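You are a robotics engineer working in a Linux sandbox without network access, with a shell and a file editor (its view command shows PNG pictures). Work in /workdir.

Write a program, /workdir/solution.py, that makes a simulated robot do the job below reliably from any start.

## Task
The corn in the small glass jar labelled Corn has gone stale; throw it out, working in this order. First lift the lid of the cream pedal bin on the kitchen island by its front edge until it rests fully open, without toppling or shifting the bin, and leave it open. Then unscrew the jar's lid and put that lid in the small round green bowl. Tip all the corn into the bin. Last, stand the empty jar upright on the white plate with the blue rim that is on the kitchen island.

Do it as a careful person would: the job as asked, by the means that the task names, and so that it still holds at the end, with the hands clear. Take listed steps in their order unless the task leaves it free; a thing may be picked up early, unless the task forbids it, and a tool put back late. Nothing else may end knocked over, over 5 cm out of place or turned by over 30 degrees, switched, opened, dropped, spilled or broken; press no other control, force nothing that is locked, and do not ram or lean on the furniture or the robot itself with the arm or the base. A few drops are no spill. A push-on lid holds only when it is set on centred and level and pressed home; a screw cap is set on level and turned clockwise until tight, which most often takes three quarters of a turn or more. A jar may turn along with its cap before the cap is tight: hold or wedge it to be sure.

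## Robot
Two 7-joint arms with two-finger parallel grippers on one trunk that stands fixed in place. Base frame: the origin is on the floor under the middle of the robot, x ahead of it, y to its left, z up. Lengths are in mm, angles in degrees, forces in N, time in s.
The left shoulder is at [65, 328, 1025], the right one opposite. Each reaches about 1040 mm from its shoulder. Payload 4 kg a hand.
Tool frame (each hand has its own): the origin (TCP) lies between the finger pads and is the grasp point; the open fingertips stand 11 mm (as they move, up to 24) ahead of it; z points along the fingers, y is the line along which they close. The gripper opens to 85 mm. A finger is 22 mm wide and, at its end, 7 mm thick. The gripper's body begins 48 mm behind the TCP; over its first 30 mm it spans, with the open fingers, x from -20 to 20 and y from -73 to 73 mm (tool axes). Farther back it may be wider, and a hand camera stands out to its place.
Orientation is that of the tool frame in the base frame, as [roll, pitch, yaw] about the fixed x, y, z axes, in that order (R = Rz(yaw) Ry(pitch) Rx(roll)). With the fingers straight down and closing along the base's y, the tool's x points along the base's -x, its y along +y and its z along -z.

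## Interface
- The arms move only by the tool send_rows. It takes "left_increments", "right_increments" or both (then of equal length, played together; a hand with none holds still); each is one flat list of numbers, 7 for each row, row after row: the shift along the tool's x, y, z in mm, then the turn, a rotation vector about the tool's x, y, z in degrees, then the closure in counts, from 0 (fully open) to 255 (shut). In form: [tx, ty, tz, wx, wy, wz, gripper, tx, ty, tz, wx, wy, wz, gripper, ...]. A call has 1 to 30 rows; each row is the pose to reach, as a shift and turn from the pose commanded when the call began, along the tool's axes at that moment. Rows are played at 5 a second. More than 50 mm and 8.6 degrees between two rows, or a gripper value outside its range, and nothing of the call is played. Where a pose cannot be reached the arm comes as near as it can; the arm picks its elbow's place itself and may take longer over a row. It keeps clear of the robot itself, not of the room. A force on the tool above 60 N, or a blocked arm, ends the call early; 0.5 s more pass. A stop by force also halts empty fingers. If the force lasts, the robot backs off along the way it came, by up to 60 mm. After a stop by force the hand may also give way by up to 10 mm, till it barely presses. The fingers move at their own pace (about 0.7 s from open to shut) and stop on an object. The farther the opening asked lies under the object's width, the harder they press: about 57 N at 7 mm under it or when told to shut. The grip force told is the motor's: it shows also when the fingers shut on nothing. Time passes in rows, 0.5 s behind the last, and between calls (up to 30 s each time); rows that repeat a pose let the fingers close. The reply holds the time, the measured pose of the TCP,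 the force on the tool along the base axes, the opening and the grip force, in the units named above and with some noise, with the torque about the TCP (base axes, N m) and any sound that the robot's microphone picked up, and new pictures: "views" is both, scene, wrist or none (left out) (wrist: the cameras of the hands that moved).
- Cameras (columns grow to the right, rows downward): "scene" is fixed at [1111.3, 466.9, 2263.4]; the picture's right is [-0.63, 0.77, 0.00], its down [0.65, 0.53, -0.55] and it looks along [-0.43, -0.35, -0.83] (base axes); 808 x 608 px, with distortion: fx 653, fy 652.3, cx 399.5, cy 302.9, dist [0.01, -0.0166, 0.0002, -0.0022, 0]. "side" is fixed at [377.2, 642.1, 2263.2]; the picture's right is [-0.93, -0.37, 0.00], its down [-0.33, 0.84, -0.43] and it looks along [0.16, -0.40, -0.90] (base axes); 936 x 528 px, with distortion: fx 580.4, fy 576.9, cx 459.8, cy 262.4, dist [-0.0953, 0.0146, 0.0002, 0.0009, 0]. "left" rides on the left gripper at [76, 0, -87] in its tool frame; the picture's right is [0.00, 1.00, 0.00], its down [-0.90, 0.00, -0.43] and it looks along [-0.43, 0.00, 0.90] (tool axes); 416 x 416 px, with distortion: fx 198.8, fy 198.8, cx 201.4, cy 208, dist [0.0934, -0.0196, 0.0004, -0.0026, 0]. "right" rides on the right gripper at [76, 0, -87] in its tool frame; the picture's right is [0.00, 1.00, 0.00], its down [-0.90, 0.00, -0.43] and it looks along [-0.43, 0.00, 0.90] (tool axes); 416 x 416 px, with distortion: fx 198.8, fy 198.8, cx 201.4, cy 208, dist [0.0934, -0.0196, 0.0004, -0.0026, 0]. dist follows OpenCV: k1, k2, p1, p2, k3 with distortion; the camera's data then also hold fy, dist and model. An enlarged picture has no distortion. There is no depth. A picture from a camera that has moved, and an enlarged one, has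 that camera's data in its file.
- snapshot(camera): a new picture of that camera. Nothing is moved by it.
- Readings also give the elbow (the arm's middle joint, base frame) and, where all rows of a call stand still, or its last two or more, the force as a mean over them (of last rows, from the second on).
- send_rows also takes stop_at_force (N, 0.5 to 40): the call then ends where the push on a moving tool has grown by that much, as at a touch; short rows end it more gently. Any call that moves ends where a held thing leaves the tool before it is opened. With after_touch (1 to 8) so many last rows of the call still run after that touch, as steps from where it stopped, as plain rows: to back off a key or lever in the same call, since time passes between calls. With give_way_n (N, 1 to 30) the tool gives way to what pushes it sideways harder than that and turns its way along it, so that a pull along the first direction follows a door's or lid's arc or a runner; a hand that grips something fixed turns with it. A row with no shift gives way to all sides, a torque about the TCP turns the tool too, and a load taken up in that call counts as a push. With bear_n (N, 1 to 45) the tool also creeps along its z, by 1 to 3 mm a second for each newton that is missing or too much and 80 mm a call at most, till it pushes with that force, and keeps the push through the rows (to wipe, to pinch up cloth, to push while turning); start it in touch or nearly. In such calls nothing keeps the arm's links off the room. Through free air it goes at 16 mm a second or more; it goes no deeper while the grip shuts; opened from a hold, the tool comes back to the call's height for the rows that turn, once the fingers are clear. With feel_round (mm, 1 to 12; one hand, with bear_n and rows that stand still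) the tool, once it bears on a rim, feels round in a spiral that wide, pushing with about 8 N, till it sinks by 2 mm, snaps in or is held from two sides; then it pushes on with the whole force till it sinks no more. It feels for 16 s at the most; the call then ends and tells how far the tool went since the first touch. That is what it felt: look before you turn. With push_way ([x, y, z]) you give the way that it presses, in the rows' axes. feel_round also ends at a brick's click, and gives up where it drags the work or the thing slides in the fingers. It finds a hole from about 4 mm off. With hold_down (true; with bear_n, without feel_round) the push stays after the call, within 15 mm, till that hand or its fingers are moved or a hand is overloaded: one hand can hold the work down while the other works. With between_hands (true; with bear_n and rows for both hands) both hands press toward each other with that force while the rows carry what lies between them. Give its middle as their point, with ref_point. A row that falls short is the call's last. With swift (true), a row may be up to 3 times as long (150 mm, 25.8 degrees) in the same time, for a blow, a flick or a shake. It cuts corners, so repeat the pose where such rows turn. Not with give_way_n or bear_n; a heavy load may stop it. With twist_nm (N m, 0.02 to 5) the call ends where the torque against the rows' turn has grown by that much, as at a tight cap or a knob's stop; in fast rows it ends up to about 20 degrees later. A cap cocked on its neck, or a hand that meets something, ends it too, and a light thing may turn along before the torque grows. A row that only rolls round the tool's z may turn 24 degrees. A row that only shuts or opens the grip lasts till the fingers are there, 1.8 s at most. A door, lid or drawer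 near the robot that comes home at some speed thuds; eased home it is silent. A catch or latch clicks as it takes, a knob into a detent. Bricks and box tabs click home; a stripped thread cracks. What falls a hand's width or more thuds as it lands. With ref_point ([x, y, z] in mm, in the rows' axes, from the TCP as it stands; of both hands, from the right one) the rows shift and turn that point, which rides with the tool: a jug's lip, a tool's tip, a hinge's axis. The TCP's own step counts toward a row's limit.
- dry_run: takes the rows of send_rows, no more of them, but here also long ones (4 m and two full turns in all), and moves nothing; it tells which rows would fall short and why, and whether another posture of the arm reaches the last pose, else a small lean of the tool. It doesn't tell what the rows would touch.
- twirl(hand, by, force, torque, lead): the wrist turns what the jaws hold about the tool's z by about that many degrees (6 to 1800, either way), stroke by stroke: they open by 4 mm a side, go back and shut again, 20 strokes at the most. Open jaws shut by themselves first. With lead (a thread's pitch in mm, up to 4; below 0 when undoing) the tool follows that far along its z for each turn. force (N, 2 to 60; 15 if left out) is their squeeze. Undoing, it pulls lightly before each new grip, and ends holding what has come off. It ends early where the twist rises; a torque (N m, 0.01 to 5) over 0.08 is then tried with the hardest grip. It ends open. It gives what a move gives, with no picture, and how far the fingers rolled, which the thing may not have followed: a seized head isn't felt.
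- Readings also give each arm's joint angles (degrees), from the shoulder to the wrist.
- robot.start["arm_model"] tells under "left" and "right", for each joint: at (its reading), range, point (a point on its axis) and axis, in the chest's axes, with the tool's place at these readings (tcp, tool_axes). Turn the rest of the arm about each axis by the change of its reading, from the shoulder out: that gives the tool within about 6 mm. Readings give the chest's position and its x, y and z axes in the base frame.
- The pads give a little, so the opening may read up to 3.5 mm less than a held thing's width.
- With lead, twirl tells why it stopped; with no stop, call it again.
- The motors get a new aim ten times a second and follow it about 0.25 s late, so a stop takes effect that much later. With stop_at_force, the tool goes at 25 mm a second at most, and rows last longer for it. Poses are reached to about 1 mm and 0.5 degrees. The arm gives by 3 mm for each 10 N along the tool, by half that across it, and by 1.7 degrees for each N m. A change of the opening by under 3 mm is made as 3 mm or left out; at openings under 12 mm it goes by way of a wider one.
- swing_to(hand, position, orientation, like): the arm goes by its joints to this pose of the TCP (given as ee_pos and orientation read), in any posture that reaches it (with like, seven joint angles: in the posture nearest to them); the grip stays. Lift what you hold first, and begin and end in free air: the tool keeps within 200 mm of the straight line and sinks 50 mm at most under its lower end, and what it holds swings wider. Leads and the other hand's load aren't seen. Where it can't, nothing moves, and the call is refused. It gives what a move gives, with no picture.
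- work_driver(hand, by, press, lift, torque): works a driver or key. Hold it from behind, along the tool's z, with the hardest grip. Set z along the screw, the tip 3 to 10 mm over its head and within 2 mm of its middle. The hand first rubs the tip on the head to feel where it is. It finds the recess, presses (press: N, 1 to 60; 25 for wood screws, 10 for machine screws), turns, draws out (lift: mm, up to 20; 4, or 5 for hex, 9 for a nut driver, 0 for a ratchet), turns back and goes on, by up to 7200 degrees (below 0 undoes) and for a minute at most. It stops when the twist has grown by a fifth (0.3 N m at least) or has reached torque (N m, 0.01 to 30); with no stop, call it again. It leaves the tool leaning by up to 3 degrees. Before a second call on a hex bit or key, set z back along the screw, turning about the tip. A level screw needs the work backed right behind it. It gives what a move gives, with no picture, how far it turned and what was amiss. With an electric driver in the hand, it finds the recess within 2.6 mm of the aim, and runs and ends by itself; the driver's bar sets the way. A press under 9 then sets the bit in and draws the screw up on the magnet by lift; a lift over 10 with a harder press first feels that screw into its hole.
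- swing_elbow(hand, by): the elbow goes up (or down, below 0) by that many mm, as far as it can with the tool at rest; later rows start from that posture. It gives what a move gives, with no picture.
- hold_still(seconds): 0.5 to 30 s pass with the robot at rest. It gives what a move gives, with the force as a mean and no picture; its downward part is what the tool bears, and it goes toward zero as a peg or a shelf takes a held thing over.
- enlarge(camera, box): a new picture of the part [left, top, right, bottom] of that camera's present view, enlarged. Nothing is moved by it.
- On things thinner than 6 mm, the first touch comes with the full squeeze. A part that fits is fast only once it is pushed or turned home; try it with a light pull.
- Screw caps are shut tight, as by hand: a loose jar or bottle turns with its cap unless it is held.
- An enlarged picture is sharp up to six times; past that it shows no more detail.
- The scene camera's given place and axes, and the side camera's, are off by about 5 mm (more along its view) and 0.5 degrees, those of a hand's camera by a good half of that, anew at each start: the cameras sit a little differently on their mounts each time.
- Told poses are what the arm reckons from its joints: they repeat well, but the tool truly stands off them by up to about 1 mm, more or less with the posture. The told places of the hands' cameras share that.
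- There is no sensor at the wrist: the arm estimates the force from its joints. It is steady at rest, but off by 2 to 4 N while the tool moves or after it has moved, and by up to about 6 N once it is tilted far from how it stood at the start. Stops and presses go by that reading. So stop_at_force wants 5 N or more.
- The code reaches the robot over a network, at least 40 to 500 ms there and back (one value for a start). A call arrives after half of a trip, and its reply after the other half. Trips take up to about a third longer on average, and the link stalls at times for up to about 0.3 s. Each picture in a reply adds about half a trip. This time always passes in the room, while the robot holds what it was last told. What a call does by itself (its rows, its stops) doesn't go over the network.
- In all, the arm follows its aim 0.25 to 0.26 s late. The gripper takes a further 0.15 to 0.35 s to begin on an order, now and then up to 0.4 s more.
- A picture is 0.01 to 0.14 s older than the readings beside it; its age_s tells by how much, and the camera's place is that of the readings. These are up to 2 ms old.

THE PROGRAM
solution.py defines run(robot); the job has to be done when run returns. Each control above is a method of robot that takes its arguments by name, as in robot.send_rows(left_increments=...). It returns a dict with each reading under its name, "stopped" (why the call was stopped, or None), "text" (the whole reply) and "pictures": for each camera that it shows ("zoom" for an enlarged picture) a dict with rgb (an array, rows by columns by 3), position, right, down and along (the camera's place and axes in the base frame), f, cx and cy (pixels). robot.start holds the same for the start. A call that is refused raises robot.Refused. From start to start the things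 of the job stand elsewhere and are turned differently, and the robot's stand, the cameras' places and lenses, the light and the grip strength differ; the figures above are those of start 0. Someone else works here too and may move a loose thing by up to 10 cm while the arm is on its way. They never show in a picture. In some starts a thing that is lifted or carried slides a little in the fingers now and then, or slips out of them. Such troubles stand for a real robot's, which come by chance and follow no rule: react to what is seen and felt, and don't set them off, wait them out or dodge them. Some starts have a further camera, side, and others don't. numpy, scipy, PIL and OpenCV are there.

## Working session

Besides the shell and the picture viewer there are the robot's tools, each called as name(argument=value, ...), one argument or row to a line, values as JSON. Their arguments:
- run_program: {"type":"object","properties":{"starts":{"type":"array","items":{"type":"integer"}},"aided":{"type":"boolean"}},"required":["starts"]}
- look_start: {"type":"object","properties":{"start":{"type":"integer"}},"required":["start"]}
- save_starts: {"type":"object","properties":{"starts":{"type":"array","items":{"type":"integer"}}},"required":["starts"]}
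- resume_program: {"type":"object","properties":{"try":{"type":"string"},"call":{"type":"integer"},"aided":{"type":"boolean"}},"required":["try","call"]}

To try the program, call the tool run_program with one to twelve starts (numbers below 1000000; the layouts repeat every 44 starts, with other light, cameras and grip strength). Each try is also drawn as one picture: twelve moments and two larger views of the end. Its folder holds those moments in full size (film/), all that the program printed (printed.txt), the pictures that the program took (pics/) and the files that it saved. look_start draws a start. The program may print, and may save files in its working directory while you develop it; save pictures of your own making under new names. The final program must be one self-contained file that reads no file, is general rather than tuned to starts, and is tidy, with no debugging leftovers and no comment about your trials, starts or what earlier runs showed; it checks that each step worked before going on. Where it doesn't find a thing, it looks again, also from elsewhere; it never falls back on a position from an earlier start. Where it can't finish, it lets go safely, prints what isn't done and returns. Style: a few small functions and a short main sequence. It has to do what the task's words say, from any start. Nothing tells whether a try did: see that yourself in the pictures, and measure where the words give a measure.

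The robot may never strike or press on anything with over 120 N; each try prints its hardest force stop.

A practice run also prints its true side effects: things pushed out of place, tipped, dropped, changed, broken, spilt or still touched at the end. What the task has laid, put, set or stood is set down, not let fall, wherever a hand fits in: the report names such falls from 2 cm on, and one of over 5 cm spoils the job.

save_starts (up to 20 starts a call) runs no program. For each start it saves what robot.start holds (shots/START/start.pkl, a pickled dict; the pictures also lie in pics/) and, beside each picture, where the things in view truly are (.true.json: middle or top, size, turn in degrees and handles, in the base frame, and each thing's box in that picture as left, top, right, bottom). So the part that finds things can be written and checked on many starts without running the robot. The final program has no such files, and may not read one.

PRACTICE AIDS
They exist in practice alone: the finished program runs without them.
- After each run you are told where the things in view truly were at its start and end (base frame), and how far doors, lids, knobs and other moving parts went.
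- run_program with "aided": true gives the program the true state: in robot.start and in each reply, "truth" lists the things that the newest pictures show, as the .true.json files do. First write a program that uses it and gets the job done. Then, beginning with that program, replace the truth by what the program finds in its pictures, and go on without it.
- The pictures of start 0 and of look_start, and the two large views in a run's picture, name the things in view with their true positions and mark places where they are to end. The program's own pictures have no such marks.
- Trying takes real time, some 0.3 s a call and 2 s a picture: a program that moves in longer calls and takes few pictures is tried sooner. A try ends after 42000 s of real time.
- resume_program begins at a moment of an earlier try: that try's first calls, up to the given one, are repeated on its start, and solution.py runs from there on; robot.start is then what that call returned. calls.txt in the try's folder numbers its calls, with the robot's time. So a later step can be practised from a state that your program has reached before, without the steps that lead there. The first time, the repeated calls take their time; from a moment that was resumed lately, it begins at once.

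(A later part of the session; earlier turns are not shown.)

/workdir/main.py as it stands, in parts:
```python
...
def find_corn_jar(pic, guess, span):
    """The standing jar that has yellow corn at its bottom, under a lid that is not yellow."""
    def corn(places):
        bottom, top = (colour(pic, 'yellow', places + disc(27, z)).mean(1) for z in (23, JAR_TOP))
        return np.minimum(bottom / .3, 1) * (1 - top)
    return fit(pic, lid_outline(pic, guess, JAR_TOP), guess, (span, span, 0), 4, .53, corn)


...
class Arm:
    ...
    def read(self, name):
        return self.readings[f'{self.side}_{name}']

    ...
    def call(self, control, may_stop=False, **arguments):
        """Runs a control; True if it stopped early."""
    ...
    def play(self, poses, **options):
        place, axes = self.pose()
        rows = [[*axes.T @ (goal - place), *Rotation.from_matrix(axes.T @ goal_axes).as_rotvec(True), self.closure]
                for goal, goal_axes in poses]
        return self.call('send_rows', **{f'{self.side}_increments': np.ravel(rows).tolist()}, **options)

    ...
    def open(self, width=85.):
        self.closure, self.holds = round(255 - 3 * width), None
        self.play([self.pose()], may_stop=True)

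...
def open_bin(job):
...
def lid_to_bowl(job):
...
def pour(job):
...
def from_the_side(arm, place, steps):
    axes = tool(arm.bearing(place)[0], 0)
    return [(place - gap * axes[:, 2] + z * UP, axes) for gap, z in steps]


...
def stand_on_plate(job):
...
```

```bash
cd /workdir && sed -i 's/(span, span, 0), 4, .53, corn)/(span, span, 0), 4, .43, corn)/' main.py && sed -n '/^# ---.* the arms/,$p' main.py
```

```text
# ---------------------------------------------------------------- the arms

class Arm:
    """One arm with its gripper and its camera, whose mounting is checked against the fingers."""

    def __init__(self, robot, readings, side):
        self.robot, self.readings, self.side = robot, readings, side
        self.shoulder, self.closure, self.holds = SHOULDERS[side], 0, None
        place, axes = self.pose()
        seen, clarity = find_fingers(prepared(robot.start['pictures'][side]), place, axes)
        self.mount_error = axes.T @ (place - seen) * (clarity >= 1)

    def read(self, name):
        return self.readings[f'{self.side}_{name}']

    def pose(self):
        return np.array(self.read('ee_pos')), Rotation.from_euler('xyz', self.read('orientation'), True).as_matrix()

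    def bearing(self, place):
        """The heading and the level distance of a place from the shoulder."""
        way = (place[:3] - self.shoulder) * FLAT
        return azimuth(way), norm(way)

    def look(self):
        pic = self.robot.snapshot(camera=self.side)['pictures'][self.side]
        return prepared(pic, self.pose()[1] @ self.mount_error)

    def views(self, *poses, fixed_first=False):
        """Pictures, taken as they are asked for: from each pose, and from the fixed cameras."""
        fixed = [camera for camera in ('scene', 'side') if camera in self.robot.start['pictures']]
        for source in [*fixed, *poses] if fixed_first else [*poses, *fixed]:
            if isinstance(source, str):
                yield prepared(self.robot.snapshot(camera=source)['pictures'][source])
            else:
                self.move(source)
                yield self.look()

    def check_hold(self, stopped=None):
        if self.holds and (self.read('opening') < 55 or 'left the tool' in (stopped or '')):
            lost, self.holds = self.holds, None
            raise Slipped(f'the {lost} slipped out of the {self.side} hand')

    def call(self, control, may_stop=False, **arguments):
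        """Runs a control; True if it stopped early."""
        reply = getattr(self.robot, control)(**arguments)
        self.readings.update(reply)
        self.check_hold(reply['stopped'])
        if reply['stopped'] and not may_stop:
            raise Stuck(f"the {self.side} arm was stopped: {reply['stopped']}")
        return bool(reply['stopped'])

    def play(self, poses, **options):
        place, axes = self.pose()
        rows = [[*axes.T @ (goal - place), *Rotation.from_matrix(axes.T @ goal_axes).as_rotvec(True), self.closure]
                for goal, goal_axes in poses]
        return self.call('send_rows', **{f'{self.side}_increments': np.ravel(rows).tolist()}, **options)

    def move(self, *goals, step=35., feel=None):
        """Goes straight through the poses. With feel it goes slowly and stops at that force: True if it did."""
        (place, axes), poses = self.pose(), []
        for goal, goal_axes in goals:
            spin = Rotation.from_matrix(axes.T @ goal_axes).as_rotvec()
            count = int(max(norm(goal - place) / step, np.degrees(norm(spin)) / 7.5)) + 1
            poses += [(place + (goal - place) * t, axes @ Rotation.from_rotvec(spin * t).as_matrix())
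                      for t in np.arange(1, count + 1) / count]
            place, axes = goal, goal_axes
        options = {'stop_at_force': feel, 'may_stop': True} if feel else {}
        for part in np.array_split(np.arange(len(poses)), (len(poses) + 29) // 30):
            if self.play([poses[i] for i in part], **options):
                return True
            (place, axes), (goal, goal_axes) = self.pose(), poses[part[-1]]
            if norm(place - goal) > 8 or norm(axes - goal_axes) > .1:
                raise Stuck(f'the {self.side} arm cannot reach {goal.round()}')
        return False

    def shift(self, offset, **options):
        place, axes = self.pose()
        return self.move((place + offset, axes), **options)

    def rise_to(self, z):
        self.shift(UP * max(z - self.pose()[0][2], 0))

    def swing(self, poses, like):
        """Changes to the posture nearest to like, at the first of the poses that it finds a way to."""
        for place, axes in poses:
            angles = Rotation.from_matrix(axes).as_euler('xyz', True).tolist()
            with suppress(self.robot.Refused):
                return self.call('swing_to', hand=self.side, position=place.tolist(), orientation=angles, like=like)
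        raise Stuck(f'the {self.side} arm cannot change its posture')

    def open(self, width=85.):
        self.closure, self.holds = round(255 - 3 * width), None
        self.play([self.pose()], may_stop=True)

    def grasp(self, name, width):
        self.open(0)
        if abs(self.read('opening') + 1 - width) > 4:
            raise Slipped(f'the {self.side} hand has no hold on the {name}')
        self.holds = name

    def lower(self, depth):
        """Lowers what the hand holds until it rests."""
        if not self.shift(-depth * UP, step=4, feel=6):
            raise Stuck(f'the {self.holds} has not come to rest')


def close_in(arm, thing, stages, tolerance):
    """Goes through the poses stages(place), the last one gently, and looks at the thing again at each.
    Where it is not as expected, the hand goes back, finds it anew and starts over."""
    count, hidden_from = len(stages(thing.place)), set()
    for _ in range(6):
        for stage in range(count):
            touched = arm.move(stages(thing.place)[stage], step=20 if stage else 35,
                               feel=7 if stage == count - 1 else None)
            seen, clarity = thing.find(arm.look(), thing.place, 120)
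            if confirms(seen, clarity, thing.place, tolerance) and not touched:
                thing.place = seen
            elif touched or clarity >= 1 or stage not in hidden_from:
                break
        else:
            return
        if stage:
            arm.move(*stages(thing.place)[stage - 1::-1], step=20)
        if clarity >= 1:
            thing.place = seen
        else:
            hidden_from.add(stage)
            place, axes = arm.pose()
            others = [(place + offset, axes) for offset in (0, 30 * UP - 30 * axes[:, 2], 30 * UP + 50 * axes[:, 1])]
            thing.seek(thing.place, 200, arm.views(*others))
    raise Stuck(f'the hand cannot be lined up with the {thing.name}')


class Job:
    """The two arms and the things that they work with."""

    def __init__(self, robot):
        readings = dict(robot.start)
        self.left, self.right = Arm(robot, readings, 'left'), Arm(robot, readings, 'right')
        self.bin, self.jar = Thing('bin', find_shut_bin), Thing('corn jar', find_corn_jar)
        self.bowl, self.plate = Thing('bowl', find_bowl), Thing('plate', find_plate)


def survey(job):
    """Finds the bin and the plate with the fixed cameras, or else with the hands' cameras."""
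    for arm, thing, offset, pitch in ((job.left, job.bin, (0, 0, 370), 45), (job.right, job.plate, (250, 0, 120), 60)):
        place, axes = arm.pose()
        lookouts = [(place + offset, tool(head, pitch, 180)) for head in (0, -25, 15)]
        thing.seek(np.array([750., 0., COUNTER]), 550, arm.views(*lookouts, fixed_first=True))
        arm.move((place, axes))


# ---------------------------------------------------------------- the bin

def under_tab(arm, bin_, angle):
    """The pose in which the shut fingertips bear the bin's lid under its tab, open by angle."""
    hinge, out, normal = bin_lid_frame(bin_, angle)
    head = np.clip(arm.bearing(bin_[:3] - BIN_TAB * heading(bin_[3]))[0] + 35, bin_[3] - 45, bin_[3])
    axes = tool(head + angle / 9, -max(angle, 0) / 3.6, 180)
    thickness = 1 + 11 * abs(axes[:, 0] @ normal) + 7 * abs(axes[:, 1] @ normal)
    return hinge + (BIN_RADIUS + BIN_TAB) * out - thickness * normal - 24 * axes[:, 2], axes


def before_tab(arm, bin_, angle=0):
    place, axes = under_tab(arm, bin_, angle - 3)
    return [(place - gap * axes[:, 2], axes) for gap in (110, 60)]


def raise_bin_lid(arm, bin_, angle):
    """Slides the fingertips under the tab and carries it along its arc, from angle to the lid's rest."""
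    arm.open(0)
    if not arm.move(under_tab(arm, bin_, angle - 3), feel=7):
        arc = [a for a in (*np.linspace(0, 88, 24), 90, 92, 93.5, 94.5, 95) if a > angle - 3]
        arm.move(*[under_tab(arm, bin_, a) for a in arc], step=45)
    arm.shift(-150 * arm.pose()[1][:, 2])
    arm.open()


def open_bin(job):
    left, bin_, angle = job.left, job.bin, 0
    left.rise_to(1250)
    for _ in range(3):
        if angle:
            left.move(*before_tab(left, bin_.place, angle))
        else:
            close_in(left, bin_, lambda place: before_tab(left, place), 6)
        raise_bin_lid(left, bin_.place, angle)
        back = bin_.place[3]
        left.move((at_height(bin_.place, 1440) + 264 * heading(back + 105), tool(back - 35, 20, 180)))
        angle = bin_lid_angle(left.look(), bin_.place)
        if angle > 91:
            bin_.find = find_open_bin
            return
    raise Stuck("the bin's lid does not stay fully open")


# ---------------------------------------------------------------- the jar's lid

def over_jar(arm, jar):
    """The poses that lead the fingers round the lid of the standing jar; flatter where it is far."""
    head, distance = arm.bearing(jar)
    axes = tool(head, np.clip(65 - (distance - 650) / 7, 45, 65), 180)
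    return [(jar + (JAR_TOP - 2) * UP - gap * axes[:, 2], axes) for gap in (120, 60, 0)]


def fetch_jar(job):
    """The left hand takes the jar by its lid and brings it to where both hands can work."""
    left = job.left
    close_in(left, job.jar, lambda jar: over_jar(left, jar), 6)
    left.grasp('jar', LID_WIDTH)
    left.shift(135 * UP, step=20)
    axes = left.pose()[1]
    axes = turned(-15 - azimuth(axes[:, 2])) @ axes
    left.move(*[(HANDOVER + (JAR_TOP - 2 + rise) * UP, axes) for rise in (65, 0)], step=25)


def hand_over(job):
    """The right hand takes the jar round its glass, and the left one lets go. Returns the jar's place."""
    left, right, axes = job.left, job.right, tool(75, 0)
    jar, clarity = find_held_jar(left.look(), HANDOVER)
    if clarity < .7:
        raise Stuck('the jar does not hang right in the left hand')
    right.move((jar + JAR_WAIST * UP - 70 * axes[:, 2], axes))
    right.move((jar + JAR_WAIST * UP, axes), feel=12)
    left.check_hold()
    right.grasp('jar', JAR_WIDTH)
    left.open()
    left.shift(50 * UP)
    return jar


def take_jar(job):
    """Finds the bowl and the jar, and gets the jar into the right hand. Returns its place."""
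    left, right, y = job.left, job.right, job.bin.place[1]
    lookouts = [(np.array([x, y + beside, z]), tool(head, 70, 180))
                for x, beside, z, head in ((400, 330, 1230, 10), (470, 380, 1230, 10), (370, 250, 1260, 0))]
    waiting = [(HANDOVER + JAR_WAIST * UP - 200 * heading(75), tool(75, pitch)) for pitch in (14, 20, 8)]
    job.bowl.seek(np.array([500, y + 200, COUNTER]), 300, left.views(*lookouts))
    left.move(lookouts[0])
    right.swing(waiting, like=[20, 18, -28, 136, 35, -47, -9])
    job.jar.seek(np.array([600, y + 350, COUNTER]), 300, left.views(*lookouts))
    for _ in range(8):
        with suppress(Slipped):
            if not left.holds:
                fetch_jar(job)
            return hand_over(job)
        right.open()
        right.move(waiting[0])
        if not left.holds:
            left.open()
            left.rise_to(1170)
            job.jar.seek(at_height(left.pose()[0], COUNTER), 250, left.views(left.pose(), *lookouts))
    raise Stuck('the jar cannot be held')


def unscrew(job):
    """The right hand holds the jar while the left one undoes the lid and lifts it clear."""
    left, right, jar = job.left, job.right, take_jar(job)
    for attempt in range(5):
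        left.move((jar + (JAR_TOP + 47) * UP, tool(-10, 90, 180)))
        right.check_hold()
        seen = [place for place, clarity in (find_held_jar(arm.look(), jar) for arm in (left, right)) if clarity >= 1]
        if seen:
            jar = np.mean(seen, 0)
        elif attempt and find_open_jar(right.look(), jar, 15, 15)[1] >= 1:
            return
        left.move((jar + (JAR_TOP + 2.5) * UP, left.pose()[1]), feel=10)
        left.call('twirl', may_stop=True, hand='left', by=-720, force=60 if attempt else 40, torque=3, lead=-3)
        with suppress(Slipped):
            left.grasp('lid', LID_WIDTH)
            if not left.shift(45 * UP, feel=12):
                return
        left.open()
        left.rise_to(jar[2] + JAR_TOP + 47)
    raise Stuck('the lid does not come off')


def before_bin(arm, bin_):
    head = arm.bearing(bin_)[0]
    return at_height(bin_, 1420) - 150 * heading(head), tool(head, 0)


def clear_jar_away(job):
    """Takes the jar, upright, out from under the left hand and up to the bin's rim."""
    place, axes = job.right.pose()
    place = place - 170 * axes[:, 2]
    job.right.move((place, axes), (at_height(place, 1400), axes), before_bin(job.right, job.bin.place), step=30)


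def from_above(arm, place, heights):
    """Poses over a place with the fingers down; the first leans outward where the place is far."""
    head, distance = arm.bearing(place)
    leans = [np.clip((distance - 540) / 5, 0, 25)] + [0] * len(heights)
    return [(place + z * UP, turned(lean, heading(head - 90)) @ tool(120, 90)) for z, lean in zip(heights, leans)]


def turn_wrist(arm, head):
    """Turns the downward hand until its camera is toward head, the way round that the wrist allows."""
    place, axes = arm.pose()
    turn = (head - azimuth(axes[:, 0]) + 180) % 360 - 180
    if abs(arm.read('joint angles')[6] - turn) > 160:
        turn -= 360 * np.sign(turn)
    arm.move(*[(place, turned(turn * share) @ axes) for share in (.25, .5, .75, 1)])


def lid_in_bowl(arm, lid, bowl):
    """Raises the empty hand and finds both the lid and the bowl: True if the one lies in the other."""
    arm.rise_to(COUNTER + 150)
    arm.open()
    here = at_height(arm.pose()[0], COUNTER)
    lookouts = [from_above(arm, place, [z])[0] for place, z in ((here, 150), (here, 230), (bowl.place, 200))]
    lid.seek(here, 200, arm.views(*lookouts))
    bowl.seek(bowl.place, 130, arm.views(arm.pose(), *lookouts[::-1]))
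    return norm(lid.place - bowl.place) < 35


def lid_to_bowl(job):
    left, bowl, lid = job.left, job.bowl, Thing("jar's lid", find_loose_lid)
    clear_jar_away(job)
    turn_wrist(left, 120)
    for _ in range(6):
        try:
            if left.holds:
                close_in(left, bowl, lambda place: from_above(left, place, (200, 85, 45)), 10)
                left.lower(35)
                left.open(74)
            if lid_in_bowl(left, lid, bowl):
                left.rise_to(1150)
                left.move((np.array([330., 450., 1150.]), tool(120, 90)))
                return
            close_in(left, lid, lambda place: from_above(left, place, (150, 70, LID_HEIGHT + 3)), 6)
            left.grasp('lid', LID_WIDTH)
            left.rise_to(COUNTER + 150)
        except Slipped:
            left.open(74)
    raise Stuck('the lid does not stay in the bowl')


# ---------------------------------------------------------------- the corn and the plate

def held_jar(arm):
    """The place of the open jar that the hand holds upright."""
    guess = arm.pose()[0] - (JAR_WAIST + 4) * UP
    seen, clarity = find_open_jar(arm.look(), guess, 15, 18)
    return seen if clarity >= 1 else guess


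def over_bin(arm, bin_, roll):
    """The pose that keeps the mouth of the jar, tipped by roll, over the middle of the bin."""
    axes = tool(arm.bearing(bin_)[0], 0, -roll)
    return at_height(bin_, 1385) - 10 * heading(bin_[3]) - 58 * axes[:, 0] * FLAT, axes


def pour(job):
    right, bin_ = job.right, job.bin
    close_in(right, bin_, lambda place: [before_bin(right, place), over_bin(right, place, 0)], 20)
    for _ in range(3):
        for rolls in ([*range(0, 70, 7), *np.arange(70, 140, 3.5), *range(140, 181, 5)], np.linspace(173, 0, 25)):
            right.move(*[over_bin(right, bin_.place, roll) for roll in rolls])
        if not shows_corn(right.look(), held_jar(right)):
            return
    raise Stuck('some corn stays in the jar')


def from_the_side(arm, place, steps):
    axes = tool(arm.bearing(place)[0], 0)
    return [(place - gap * axes[:, 2] + z * UP, axes) for gap, z in steps]


def back_off(arm):
    place, axes = arm.pose()
    arm.open()
    arm.move((place - 70 * axes[:, 2] + 10 * UP, axes), (place - 150 * axes[:, 2] + 100 * UP, axes), step=15)


def set_down_jar(arm, plate):
    """Lowers the jar, as it sits in the hand, onto the middle of the plate."""
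    place, axes = arm.pose()
    ahead, up = (held_jar(arm) - place) @ np.column_stack([axes[:, 2], UP])
    steps = [(gap + ahead, z - up) for gap, z in ((200, 70), (100, 45), (0, 40))]
    close_in(arm, plate, lambda place: from_the_side(arm, place, steps), 15)
    arm.lower(55)


def jar_on_plate(arm, jar, plate):
    """Lets go, backs off and finds both the jar and the plate: True if the one stands on the other."""
    here, span = at_height(arm.pose()[0], COUNTER + 4), 30 if arm.holds else 100
    back_off(arm)
    place, axes = arm.pose()
    lookouts = [(place + offset, axes) for offset in (0, 40 * UP, 40 * axes[:, 1])]
    jar.seek(here, span, arm.views(*lookouts))
    plate.seek(plate.place, 130, arm.views(arm.pose(), *lookouts))
    return norm((jar.place - plate.place) * FLAT) < 25


def stand_on_plate(job):
    right, plate, jar = job.right, job.plate, Thing('empty jar', find_open_jar)
    steps = [(gap, JAR_WAIST + z) for gap, z in ((150, 100), (70, 35), (0, 4))]
    right.move(*from_the_side(right, plate.place, [(120, 445)]), step=30)
    for attempt in range(6):
        with suppress(Slipped):
            if attempt:
                close_in(right, jar, lambda place: from_the_side(right, place, steps), 6)
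                right.grasp('jar', JAR_WIDTH)
                right.shift(45 * UP)
            set_down_jar(right, plate)
        if jar_on_plate(right, jar, plate):
            return
    raise Stuck('the jar does not stand in the middle of the plate')


# ---------------------------------------------------------------- the job

def let_go(job):
    """Sets down what is still held: from the left hand where it belongs, from the right on the plate."""
    left, right = job.left, job.right
    if right.holds and norm(right.pose()[0] - HANDOVER) < 150:
        if not left.holds:
            left.open()
        left.rise_to(1180)
        clear_jar_away(job)
    if left.holds:
        left.rise_to(1190)
        home, z = (job.jar, 1190) if left.holds == 'jar' else (job.bowl, 1100)
        left.move((at_height(home.place, z), left.pose()[1]))
        left.lower(z - COUNTER)
        left.open(74)
        left.rise_to(1140)
    if right.holds:
        place, axes = right.pose()
        steps = [(120, 445)] * int(place[2] > 1200) + [(200, 135), (0, 110)]
        right.move((place, tool(azimuth(axes[:, 2]), 0)), *from_the_side(right, job.plate.place, steps), step=30)
        right.lower(70)
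        back_off(right)


STEPS = [(survey, 'finding the bin and the plate'), (open_bin, 'opening the bin'), (unscrew, 'unscrewing the jar'),
         (lid_to_bowl, 'putting its lid in the bowl'), (pour, 'tipping the corn into the bin'),
         (stand_on_plate, 'standing the jar on the plate')]


def run(robot):
    job = Job(robot)
    for number, (step, _) in enumerate(STEPS):
        try:
            step(job)
        except (Stuck, robot.Refused) as trouble:
            print(f"Not done: {', '.join(text for _, text in STEPS[number:])} ({trouble}).")
            try:
                let_go(job)
            except (Stuck, robot.Refused) as trouble:
                print(f'What is held could not be set down ({trouble}).')
            return
```

```bash
cd /workdir && python3 - <<'E'
s=open('main.py').read()
def rep(a,b):
    global s
    assert s.count(a)==1,(s.count(a),a)
    s=s.replace(a,b)
rep("for head in (0, -25, 15)]","for head in (0, -15, 15)]")
def doc(head,text,ind=4):
    rep(head+'\n',head+'\n'+' '*ind+'"""'+text+'"""\n')
doc("def open_bin(job):","The left hand raises the bin's lid, then looks whether it rests fully open.")
doc("def lid_to_bowl(job):","The left hand lays the lid in the bowl; a lid that lands beside it is picked up again.")
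doc("def pour(job):","Rolls the jar upside down over the bin and back, until it is seen to be empty.")
doc("def stand_on_plate(job):","The right hand stands the jar on the plate; a jar that stands amiss is picked up again.")
doc("def from_the_side(arm, place, steps):","Poses with the fingers level, each a gap short of a place and z above it.")
doc("    def play(self, poses, **options):","Sends the poses as the rows of one call.",8)
open('main.py','w').write(s)
E
python3 -c "import main"; awk 'length>120' main.py; cp main.py solution.py; sed -n '1,/^# ---.* the arms/p' main.py | grep -n "^def \|^class " | wc -l; grep -n "print\|open(\|import" solution.py | grep -v "\.open(\|def open"
```

```text
38
8:from contextlib import suppress
10:import cv2
11:import numpy as np
12:from numpy.linalg import norm
13:from scipy.spatial.transform import Rotation
748:            print(f"Not done: {', '.join(text for _, text in STEPS[number:])} ({trouble}).")
752:                print(f'What is held could not be set down ({trouble}).')
```

run_program(
  starts=[132,133,134,136,137,139,140,141,147,162],
)

```text
start 132: the program ran to its end; ended at 185 s after 102 calls; force stops 0; side effects: none; picture: runs/023_start132/film.png
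truly, at the start (base frame, mm): pedal bin lid middle [664.0, 211.0, 1303.0], turned to -0.0 degrees (shut 0.0, open 94.0); corn storage jar middle [593.0, 549.0, 999.0], turned -41.0 degrees; enamel bowl middle [435.0, 388.0, 961.0], turned 150.0 degrees; pedal bin middle [665.0, 212.0, 1112.0], turned -45.0 degrees; plate middle [997.0, -126.0, 949.0], turned 174.0 degrees; lid middle [593.0, 549.0, 1052.0], turned -41.0 degrees; pedal middle [559.0, 106.0, 979.0], turned to -0.0 degrees (shut 0.0, open 6.0); lid middle [665.0, 481.0, 1052.0], turned -55.0 degrees; red peas storage jar middle [665.0, 481.0, 999.0], turned -55.0 degrees
truly, at the end (base frame, mm): pedal bin lid middle [769.0, 317.0, 1414.0], turned to 94.0 degrees (shut 0.0, open 94.0); corn storage jar middle [1004.0, -129.0, 1003.0], turned -153.0 degrees; enamel bowl middle [435.0, 388.0, 961.0], turned 150.0 degrees; pedal bin middle [665.0, 212.0, 1112.0], turned -45.0 degrees; plate middle [997.0, -126.0, 949.0], turned 174.0 degrees; lid middle [434.0, 389.0, 953.0], turned -127.0 degrees; lid middle [665.0, 481.0, 1052.0], turned -55.0 degrees; nutmeg grater middle [1039.0, 106.0, 948.0], turned 143.0 degrees; red peas storage jar middle [665.0, 481.0, 999.0], turned -55.0 degrees; pedal middle [559.0, 106.0, 979.0], turned to -0.0 degrees (shut 0.0, open 6.0)
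truly, parts that move: pedal bin lid turns from 0 (shut) to 94 (open) degrees: -0 at the start, -0 to 94 on the way, 94 at the end; pedal turns from 0 (shut) to 6 (open) degrees: -0 at the start, -0 to -0 on the way, -0 at the end

start 133: the program ran to its end; ended at 85 s after 61 calls; force stops 0; side effects: island corn tipped; island corn was dropped, not set down; picture: runs/023_start133/film.png
truly, at the start (base frame, mm): pedal bin lid middle [699.0, 176.0, 1303.0], turned to -0.0 degrees (shut 0.0, open 94.0); corn storage jar middle [689.0, 569.0, 999.0], turned -55.0 degrees; enamel bowl middle [523.0, 375.0, 961.0], turned -34.0 degrees; pedal bin middle [700.0, 177.0, 1112.0], turned -45.0 degrees; plate middle [963.0, -119.0, 949.0], turned 66.0 degrees; lid middle [700.0, 445.0, 1052.0], turned -55.0 degrees; red peas storage jar middle [700.0, 445.0, 999.0], turned -55.0 degrees; pedal middle [594.0, 71.0, 979.0], turned to -0.0 degrees (shut 0.0, open 6.0); lid middle [689.0, 569.0, 1052.0], turned -55.0 degrees
truly, at the end (base frame, mm): pedal bin lid middle [805.0, 281.0, 1414.0], turned to 94.0 degrees (shut 0.0, open 94.0); corn storage jar middle [631.0, 407.0, 978.0], turned -147.0 degrees; enamel bowl middle [521.0, 373.0, 961.0], turned -35.0 degrees; pedal bin middle [700.0, 177.0, 1112.0], turned -45.0 degrees; plate middle [963.0, -119.0, 949.0], turned 66.0 degrees; pedal middle [594.0, 71.0, 979.0], turned to -0.0 degrees (shut 0.0, open 6.0); lid middle [700.0, 445.0, 1052.0], turned -55.0 degrees; lid middle [660.0, 362.0, 978.0], turned -147.0 degrees; red peas storage jar middle [700.0, 445.0, 999.0], turned -55.0 degrees
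truly, parts that move: pedal bin lid turns from 0 (shut) to 94 (open) degrees: -0 at the start, -0 to 94 on the way, 94 at the end; pedal turns from 0 (shut) to 6 (open) degrees: -0 at the start, -0 to -0 on the way, -0 at the end
Not done: unscrewing the jar, putting its lid in the bowl, tipping the corn into the bin, standing the jar on the plate (the corn jar is not to be seen).

start 134: the program ran to its end; ended at 184 s after 88 calls; force stops 0; side effects: none; picture: runs/023_start134/film.png
truly, at the start (base frame, mm): pedal bin lid middle [664.0, 211.0, 1303.0], turned to -0.0 degrees (shut 0.0, open 94.0); corn storage jar middle [627.0, 582.0, 999.0], turned 130.0 degrees; enamel bowl middle [457.0, 374.0, 961.0], turned 123.0 degrees; pedal bin middle [665.0, 212.0, 1112.0], turned -45.0 degrees; plate middle [980.0, -82.0, 949.0], turned 47.0 degrees; pedal middle [559.0, 106.0, 979.0], turned to -0.0 degrees (shut 0.0, open 6.0); lid middle [665.0, 481.0, 1052.0], turned -55.0 degrees; red peas storage jar middle [665.0, 481.0, 999.0], turned -55.0 degrees; lid middle [627.0, 582.0, 1052.0], turned 130.0 degrees
truly, at the end (base frame, mm): pedal bin lid middle [769.0, 317.0, 1414.0], turned to 94.0 degrees (shut 0.0, open 94.0); corn storage jar middle [985.0, -79.0, 1003.0], turned 30.0 degrees; enamel bowl middle [457.0, 374.0, 961.0], turned 123.0 degrees; pedal bin middle [665.0, 212.0, 1112.0], turned -45.0 degrees; plate middle [980.0, -82.0, 949.0], turned 47.0 degrees; lid middle [458.0, 375.0, 953.0], turned 41.0 degrees; nutmeg grater middle [1039.0, 106.0, 948.0], turned 143.0 degrees; lid middle [665.0, 481.0, 1052.0], turned -55.0 degrees; red peas storage jar middle [665.0, 481.0, 999.0], turned -55.0 degrees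; pedal middle [559.0, 106.0, 979.0], turned to -0.0 degrees (shut 0.0, open 6.0); wooden mortar middle [905.0, 269.0, 993.0], turned 135.0 degrees; nutmeg middle [1160.0, 141.0, 950.0], turned 135.0 degrees; cocoa ball middle [1103.0, 212.0, 956.0], turned 135.0 degrees
truly, parts that move: pedal bin lid turns from 0 (shut) to 94 (open) degrees: -0 at the start, -0 to 94 on the way, 94 at the end; pedal turns from 0 (shut) to 6 (open) degrees: -0 at the start, -0 to -0 on the way, -0 at the end

start 136: the program ran to its end; ended at 169 s after 88 calls; force stops 0; side effects: none; picture: runs/023_start136/film.png
truly, at the start (base frame, mm): pedal bin lid middle [664.0, 211.0, 1303.0], turned to -0.0 degrees (shut 0.0, open 94.0); corn storage jar middle [654.0, 605.0, 999.0], turned -55.0 degrees; enamel bowl middle [472.0, 380.0, 961.0], turned 153.0 degrees; pedal bin middle [665.0, 212.0, 1112.0], turned -45.0 degrees; plate middle [943.0, -74.0, 949.0], turned 79.0 degrees; pedal middle [559.0, 106.0, 979.0], turned to -0.0 degrees (shut 0.0, open 6.0); lid middle [665.0, 481.0, 1052.0], turned -55.0 degrees; red peas storage jar middle [665.0, 481.0, 999.0], turned -55.0 degrees; lid middle [654.0, 605.0, 1052.0], turned -55.0 degrees
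truly, at the end (base frame, mm): pedal bin lid middle [769.0, 317.0, 1414.0], turned to 94.0 degrees (shut 0.0, open 94.0); corn storage jar middle [944.0, -71.0, 1003.0], turned -149.0 degrees; enamel bowl middle [473.0, 381.0, 961.0], turned 152.0 degrees; pedal bin middle [665.0, 212.0, 1112.0], turned -45.0 degrees; plate middle [943.0, -74.0, 949.0], turned 79.0 degrees; lid middle [472.0, 381.0, 953.0], turned -144.0 degrees; lid middle [665.0, 481.0, 1052.0], turned -55.0 degrees; pedal middle [559.0, 106.0, 979.0], turned to -0.0 degrees (shut 0.0, open 6.0); nutmeg grater middle [1039.0, 106.0, 948.0], turned 143.0 degrees; red peas storage jar middle [665.0, 481.0, 999.0], turned -55.0 degrees; wooden mortar middle [905.0, 269.0, 993.0], turned 135.0 degrees
truly, parts that move: pedal bin lid turns from 0 (shut) to 94 (open) degrees: -0 at the start, -0 to 94 on the way, 94 at the end; pedal turns from 0 (shut) to 6 (open) degrees: -0 at the start, -0 to -0 on the way, -0 at the end

start 137: the program ran to its end; ended at 182 s after 88 calls; force stops 0; side effects: none; picture: runs/023_start137/film.png
truly, at the start (base frame, mm): pedal bin lid middle [664.0, 211.0, 1303.0], turned to -0.0 degrees (shut 0.0, open 94.0); corn storage jar middle [654.0, 605.0, 999.0], turned -55.0 degrees; enamel bowl middle [480.0, 349.0, 961.0], turned -58.0 degrees; pedal bin middle [665.0, 212.0, 1112.0], turned -45.0 degrees; plate middle [932.0, -76.0, 949.0], turned -96.0 degrees; pedal middle [559.0, 106.0, 979.0], turned to -0.0 degrees (shut 0.0, open 6.0); lid middle [665.0, 481.0, 1052.0], turned -55.0 degrees; red peas storage jar middle [665.0, 481.0, 999.0], turned -55.0 degrees; lid middle [654.0, 605.0, 1052.0], turned -55.0 degrees
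truly, at the end (base frame, mm): pedal bin lid middle [769.0, 317.0, 1414.0], turned to 94.0 degrees (shut 0.0, open 94.0); corn storage jar middle [935.0, -75.0, 1003.0], turned -149.0 degrees; enamel bowl middle [481.0, 349.0, 961.0], turned -58.0 degrees; pedal bin middle [665.0, 212.0, 1112.0], turned -45.0 degrees; plate middle [932.0, -76.0, 949.0], turned -96.0 degrees; lid middle [482.0, 348.0, 953.0], turned -145.0 degrees; lid middle [665.0, 481.0, 1052.0], turned -55.0 degrees; pedal middle [559.0, 106.0, 979.0], turned to -0.0 degrees (shut 0.0, open 6.0); nutmeg grater middle [1039.0, 106.0, 948.0], turned 143.0 degrees; red peas storage jar middle [665.0, 481.0, 999.0], turned -55.0 degrees; wooden mortar middle [905.0, 269.0, 993.0], turned 135.0 degrees
truly, parts that move: pedal bin lid turns from 0 (shut) to 94 (open) degrees: -0 at the start, -0 to 94 on the way, 94 at the end; pedal turns from 0 (shut) to 6 (open) degrees: -0 at the start, -0 to -0 on the way, -0 at the end

start 139: the program ran to its end; ended at 191 s after 86 calls; force stops 0; side effects: none; picture: runs/023_start139/film.png
truly, at the start (base frame, mm): pedal bin lid middle [664.0, 211.0, 1303.0], turned to -0.0 degrees (shut 0.0, open 94.0); corn storage jar middle [654.0, 605.0, 999.0], turned -55.0 degrees; enamel bowl middle [505.0, 402.0, 961.0], turned 18.0 degrees; pedal bin middle [665.0, 212.0, 1112.0], turned -45.0 degrees; plate middle [911.0, -30.0, 949.0], turned 23.0 degrees; pedal middle [559.0, 106.0, 979.0], turned to -0.0 degrees (shut 0.0, open 6.0); lid middle [665.0, 481.0, 1052.0], turned -55.0 degrees; red peas storage jar middle [665.0, 481.0, 999.0], turned -55.0 degrees; lid middle [654.0, 605.0, 1052.0], turned -55.0 degrees
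truly, at the end (base frame, mm): pedal bin lid middle [769.0, 317.0, 1414.0], turned to 94.0 degrees (shut 0.0, open 94.0); corn storage jar middle [912.0, -27.0, 1003.0], turned -146.0 degrees; enamel bowl middle [505.0, 402.0, 961.0], turned 17.0 degrees; pedal bin middle [665.0, 212.0, 1112.0], turned -45.0 degrees; plate middle [911.0, -30.0, 949.0], turned 23.0 degrees; lid middle [505.0, 401.0, 953.0], turned -144.0 degrees; pedal middle [559.0, 106.0, 979.0], turned to -0.0 degrees (shut 0.0, open 6.0); lid middle [665.0, 481.0, 1052.0], turned -55.0 degrees; nutmeg grater middle [1039.0, 106.0, 948.0], turned 143.0 degrees; red peas storage jar middle [665.0, 481.0, 999.0], turned -55.0 degrees; wooden mortar middle [905.0, 269.0, 993.0], turned 135.0 degrees
truly, parts that move: pedal bin lid turns from 0 (shut) to 94 (open) degrees: -0 at the start, -0 to 94 on the way, 94 at the end; pedal turns from 0 (shut) to 6 (open) degrees: -0 at the start, -0 to -0 on the way, -0 at the end

start 140: the program ran to its end; ended at 157 s after 88 calls; force stops 0; side effects: none; picture: runs/023_start140/film.png
truly, at the start (base frame, mm): pedal bin lid middle [699.0, 247.0, 1303.0], turned to -0.0 degrees (shut 0.0, open 94.0); corn storage jar middle [689.0, 640.0, 999.0], turned -55.0 degrees; enamel bowl middle [486.0, 417.0, 961.0], turned -73.0 degrees; pedal bin middle [700.0, 247.0, 1112.0], turned -45.0 degrees; plate middle [993.0, -95.0, 949.0], turned 175.0 degrees; pedal middle [594.0, 141.0, 979.0], turned to -0.0 degrees (shut 0.0, open 6.0); lid middle [700.0, 516.0, 1052.0], turned -55.0 degrees; red peas storage jar middle [700.0, 516.0, 999.0], turned -55.0 degrees; lid middle [689.0, 640.0, 1052.0], turned -55.0 degrees
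truly, at the end (base frame, mm): pedal bin lid middle [805.0, 352.0, 1414.0], turned to 94.0 degrees (shut 0.0, open 94.0); corn storage jar middle [994.0, -95.0, 1003.0], turned -151.0 degrees; enamel bowl middle [488.0, 417.0, 961.0], turned -73.0 degrees; pedal bin middle [700.0, 247.0, 1112.0], turned -45.0 degrees; plate middle [993.0, -95.0, 949.0], turned 175.0 degrees; lid middle [489.0, 418.0, 953.0], turned -138.0 degrees; nutmeg grater middle [1075.0, 141.0, 948.0], turned 143.0 degrees; lid middle [700.0, 516.0, 1052.0], turned -55.0 degrees; pedal middle [594.0, 141.0, 979.0], turned to -0.0 degrees (shut 0.0, open 6.0); red peas storage jar middle [700.0, 516.0, 999.0], turned -55.0 degrees
truly, parts that move: pedal bin lid turns from 0 (shut) to 94 (open) degrees: -0 at the start, -0 to 94 on the way, 94 at the end; pedal turns from 0 (shut) to 6 (open) degrees: -0 at the start, -0 to -0 on the way, -0 at the end

start 141: the program ran to its end; ended at 165 s after 90 calls; force stops 0; side effects: none; picture: runs/023_start141/film.png
truly, at the start (base frame, mm): pedal bin lid middle [664.0, 141.0, 1303.0], turned to -0.0 degrees (shut 0.0, open 94.0); corn storage jar middle [654.0, 534.0, 999.0], turned -55.0 degrees; enamel bowl middle [471.0, 279.0, 961.0], turned -141.0 degrees; pedal bin middle [665.0, 141.0, 1112.0], turned -45.0 degrees; plate middle [814.0, -76.0, 949.0], turned 46.0 degrees; lid middle [665.0, 410.0, 1052.0], turned -55.0 degrees; red peas storage jar middle [665.0, 410.0, 999.0], turned -55.0 degrees; lid middle [654.0, 534.0, 1052.0], turned -55.0 degrees; pedal middle [559.0, 35.0, 979.0], turned to -0.0 degrees (shut 0.0, open 6.0); pestle middle [775.0, 370.0, 961.0], turned -135.0 degrees
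truly, at the end (base frame, mm): pedal bin lid middle [769.0, 246.0, 1414.0], turned to 94.0 degrees (shut 0.0, open 94.0); corn storage jar middle [813.0, -79.0, 1003.0], turned -147.0 degrees; enamel bowl middle [471.0, 279.0, 961.0], turned -140.0 degrees; pedal bin middle [665.0, 141.0, 1112.0], turned -45.0 degrees; plate middle [814.0, -76.0, 949.0], turned 46.0 degrees; pedal middle [559.0, 35.0, 979.0], turned to -0.0 degrees (shut 0.0, open 6.0); lid middle [471.0, 279.0, 953.0], turned -138.0 degrees; lid middle [665.0, 410.0, 1052.0], turned -55.0 degrees; red peas storage jar middle [665.0, 410.0, 999.0], turned -55.0 degrees; wooden mortar middle [905.0, 198.0, 993.0], turned 135.0 degrees; nutmeg grater middle [1039.0, 35.0, 948.0], turned 143.0 degrees
truly, parts that move: pedal bin lid turns from 0 (shut) to 94 (open) degrees: -0 at the start, -0 to 94 on the way, 94 at the end; pedal turns from 0 (shut) to 6 (open) degrees: -0 at the start, -0 to -0 on the way, -0 at the end

start 147: the program ran to its end; ended at 172 s after 99 calls; force stops 0; side effects: none; picture: runs/023_start147/film.png
truly, at the start (base frame, mm): pedal bin lid middle [629.0, 247.0, 1303.0], turned to -0.0 degrees (shut 0.0, open 94.0); corn storage jar middle [619.0, 640.0, 999.0], turned -55.0 degrees; enamel bowl middle [472.0, 462.0, 961.0], turned -71.0 degrees; pedal bin middle [629.0, 247.0, 1112.0], turned -45.0 degrees; plate middle [787.0, 18.0, 949.0], turned -57.0 degrees; pedal middle [523.0, 141.0, 979.0], turned to -0.0 degrees (shut 0.0, open 6.0); lid middle [629.0, 516.0, 1052.0], turned -55.0 degrees; red peas storage jar middle [629.0, 516.0, 999.0], turned -55.0 degrees; lid middle [619.0, 640.0, 1052.0], turned -55.0 degrees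; pestle middle [740.0, 476.0, 961.0], turned -135.0 degrees
truly, at the end (base frame, mm): pedal bin lid middle [734.0, 352.0, 1414.0], turned to 94.0 degrees (shut 0.0, open 94.0); corn storage jar middle [782.0, 16.0, 1003.0], turned -140.0 degrees; enamel bowl middle [473.0, 462.0, 961.0], turned -72.0 degrees; pedal bin middle [629.0, 247.0, 1112.0], turned -45.0 degrees; plate middle [787.0, 18.0, 949.0], turned -57.0 degrees; lid middle [473.0, 461.0, 953.0], turned -149.0 degrees; pedal middle [523.0, 141.0, 979.0], turned to -0.0 degrees (shut 0.0, open 6.0); lid middle [629.0, 516.0, 1052.0], turned -55.0 degrees; red peas storage jar middle [629.0, 516.0, 999.0], turned -55.0 degrees; wooden mortar middle [870.0, 304.0, 993.0], turned 135.0 degrees; nutmeg grater middle [1004.0, 141.0, 948.0], turned 143.0 degrees
truly, parts that move: pedal bin lid turns from 0 (shut) to 94 (open) degrees: -0 at the start, -0 to 94 on the way, 94 at the end; pedal turns from 0 (shut) to 6 (open) degrees: -0 at the start, -0 to -0 on the way, -0 at the end

start 162: the program ran to its end; ended at 182 s after 88 calls; force stops 0; side effects: none; picture: runs/023_start162/film.png
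truly, at the start (base frame, mm): pedal bin lid middle [664.0, 211.0, 1303.0], turned to -0.0 degrees (shut 0.0, open 94.0); corn storage jar middle [654.0, 605.0, 999.0], turned -55.0 degrees; enamel bowl middle [448.0, 327.0, 961.0], turned -35.0 degrees; pedal bin middle [665.0, 212.0, 1112.0], turned -45.0 degrees; plate middle [936.0, -110.0, 949.0], turned -117.0 degrees; pedal middle [559.0, 106.0, 979.0], turned to -0.0 degrees (shut 0.0, open 6.0); lid middle [665.0, 481.0, 1052.0], turned -55.0 degrees; red peas storage jar middle [665.0, 481.0, 999.0], turned -55.0 degrees; lid middle [654.0, 605.0, 1052.0], turned -55.0 degrees
truly, at the end (base frame, mm): pedal bin lid middle [769.0, 317.0, 1414.0], turned to 94.0 degrees (shut 0.0, open 94.0); corn storage jar middle [939.0, -109.0, 1003.0], turned -156.0 degrees; enamel bowl middle [450.0, 327.0, 961.0], turned -35.0 degrees; pedal bin middle [665.0, 212.0, 1112.0], turned -45.0 degrees; plate middle [936.0, -110.0, 949.0], turned -117.0 degrees; lid middle [450.0, 327.0, 953.0], turned -145.0 degrees; lid middle [665.0, 481.0, 1052.0], turned -55.0 degrees; pedal middle [559.0, 106.0, 979.0], turned to -0.0 degrees (shut 0.0, open 6.0); red peas storage jar middle [665.0, 481.0, 999.0], turned -55.0 degrees; nutmeg grater middle [1039.0, 106.0, 948.0], turned 143.0 degrees; wooden mortar middle [905.0, 269.0, 993.0], turned 135.0 degrees
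truly, parts that move: pedal bin lid turns from 0 (shut) to 94 (open) degrees: -0 at the start, -0 to 94 on the way, 94 at the end; pedal turns from 0 (shut) to 6 (open) degrees: -0 at the start, -0 to -0 on the way, -0 at the end; left island drawer slides from 0 (shut) to 343 (open) mm: 0 at the start, 0 to 0 on the way, 0 at the end
```

```bash
cd /workdir; cmp main.py solution.py && echo same; ls runs | tail -15; ls runs/023_start133; cat runs/023_start133/printed.txt; cut -c1-220 runs/023_start133/calls.txt
```

```text
same
020_start28
020_start29
021_start17
021_start23
022_start23
023_start132
023_start133
023_start134
023_start136
023_start137
023_start139
023_start140
023_start141
023_start147
023_start162
calls.txt
film
film.png
pics
printed.txt
solution.py
Not done: unscrewing the jar, putting its lid in the bowl, tipping the corn into the bin, standing the jar on the plate (the corn jar is not to be seen).
1 0.3 s snapshot
2 1.5 s send_rows
3 1.7 s snapshot
4 2.9 s send_rows
5 4.3 s send_rows
6 7.6 s send_rows
7 7.7 s snapshot
8 8.7 s send_rows
9 8.8 s snapshot
10 11.6 s send_rows
11 11.8 s snapshot
12 13.7 s send_rows
13 16.8 s send_rows
14 23.3 s send_rows
15 24.9 s send_rows
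16 26.8 s send_rows
17 29.0 s send_rows
18 29.2 s snapshot
19 31.8 s send_rows
20 31.9 s snapshot
21 33.0 s send_rows
22 41.6 s swing_to
23 42.5 s send_rows
24 42.6 s snapshot
25 45.1 s send_rows
26 45.3 s snapshot
27 46.9 s send_rows
28 47.0 s snapshot
29 50.2 s send_rows
30 50.3 s snapshot
31 52.4 s send_rows
32 54.1 s send_rows
33 55.0 s send_rows
34 55.8 s send_rows
35 57.6 s send_rows
36 58.6 s send_rows
37 59.5 s send_rows
38 59.6 s snapshot
39 60.9 s send_rows
40 61.1 s snapshot
41 62.5 s send_rows
42 62.6 s snapshot
43 65.8 s send_rows
44 66.0 s snapshot
45 68.2 s send_rows
46 70.3 s send_rows
47 72.7 s send_rows
48 73.5 s send_rows
49 74.4 s send_rows
50 76.2 s send_rows
51 77.1 s send_rows
52 77.9 s send_rows
53 78.0 s snapshot
54 80.0 s send_rows
55 80.2 s snapshot
56 81.6 s send_rows
57 81.8 s snapshot
58 83.7 s send_rows
59 83.8 s snapshot
60 84.2 s snapshot
61 84.6 s snapshot
```

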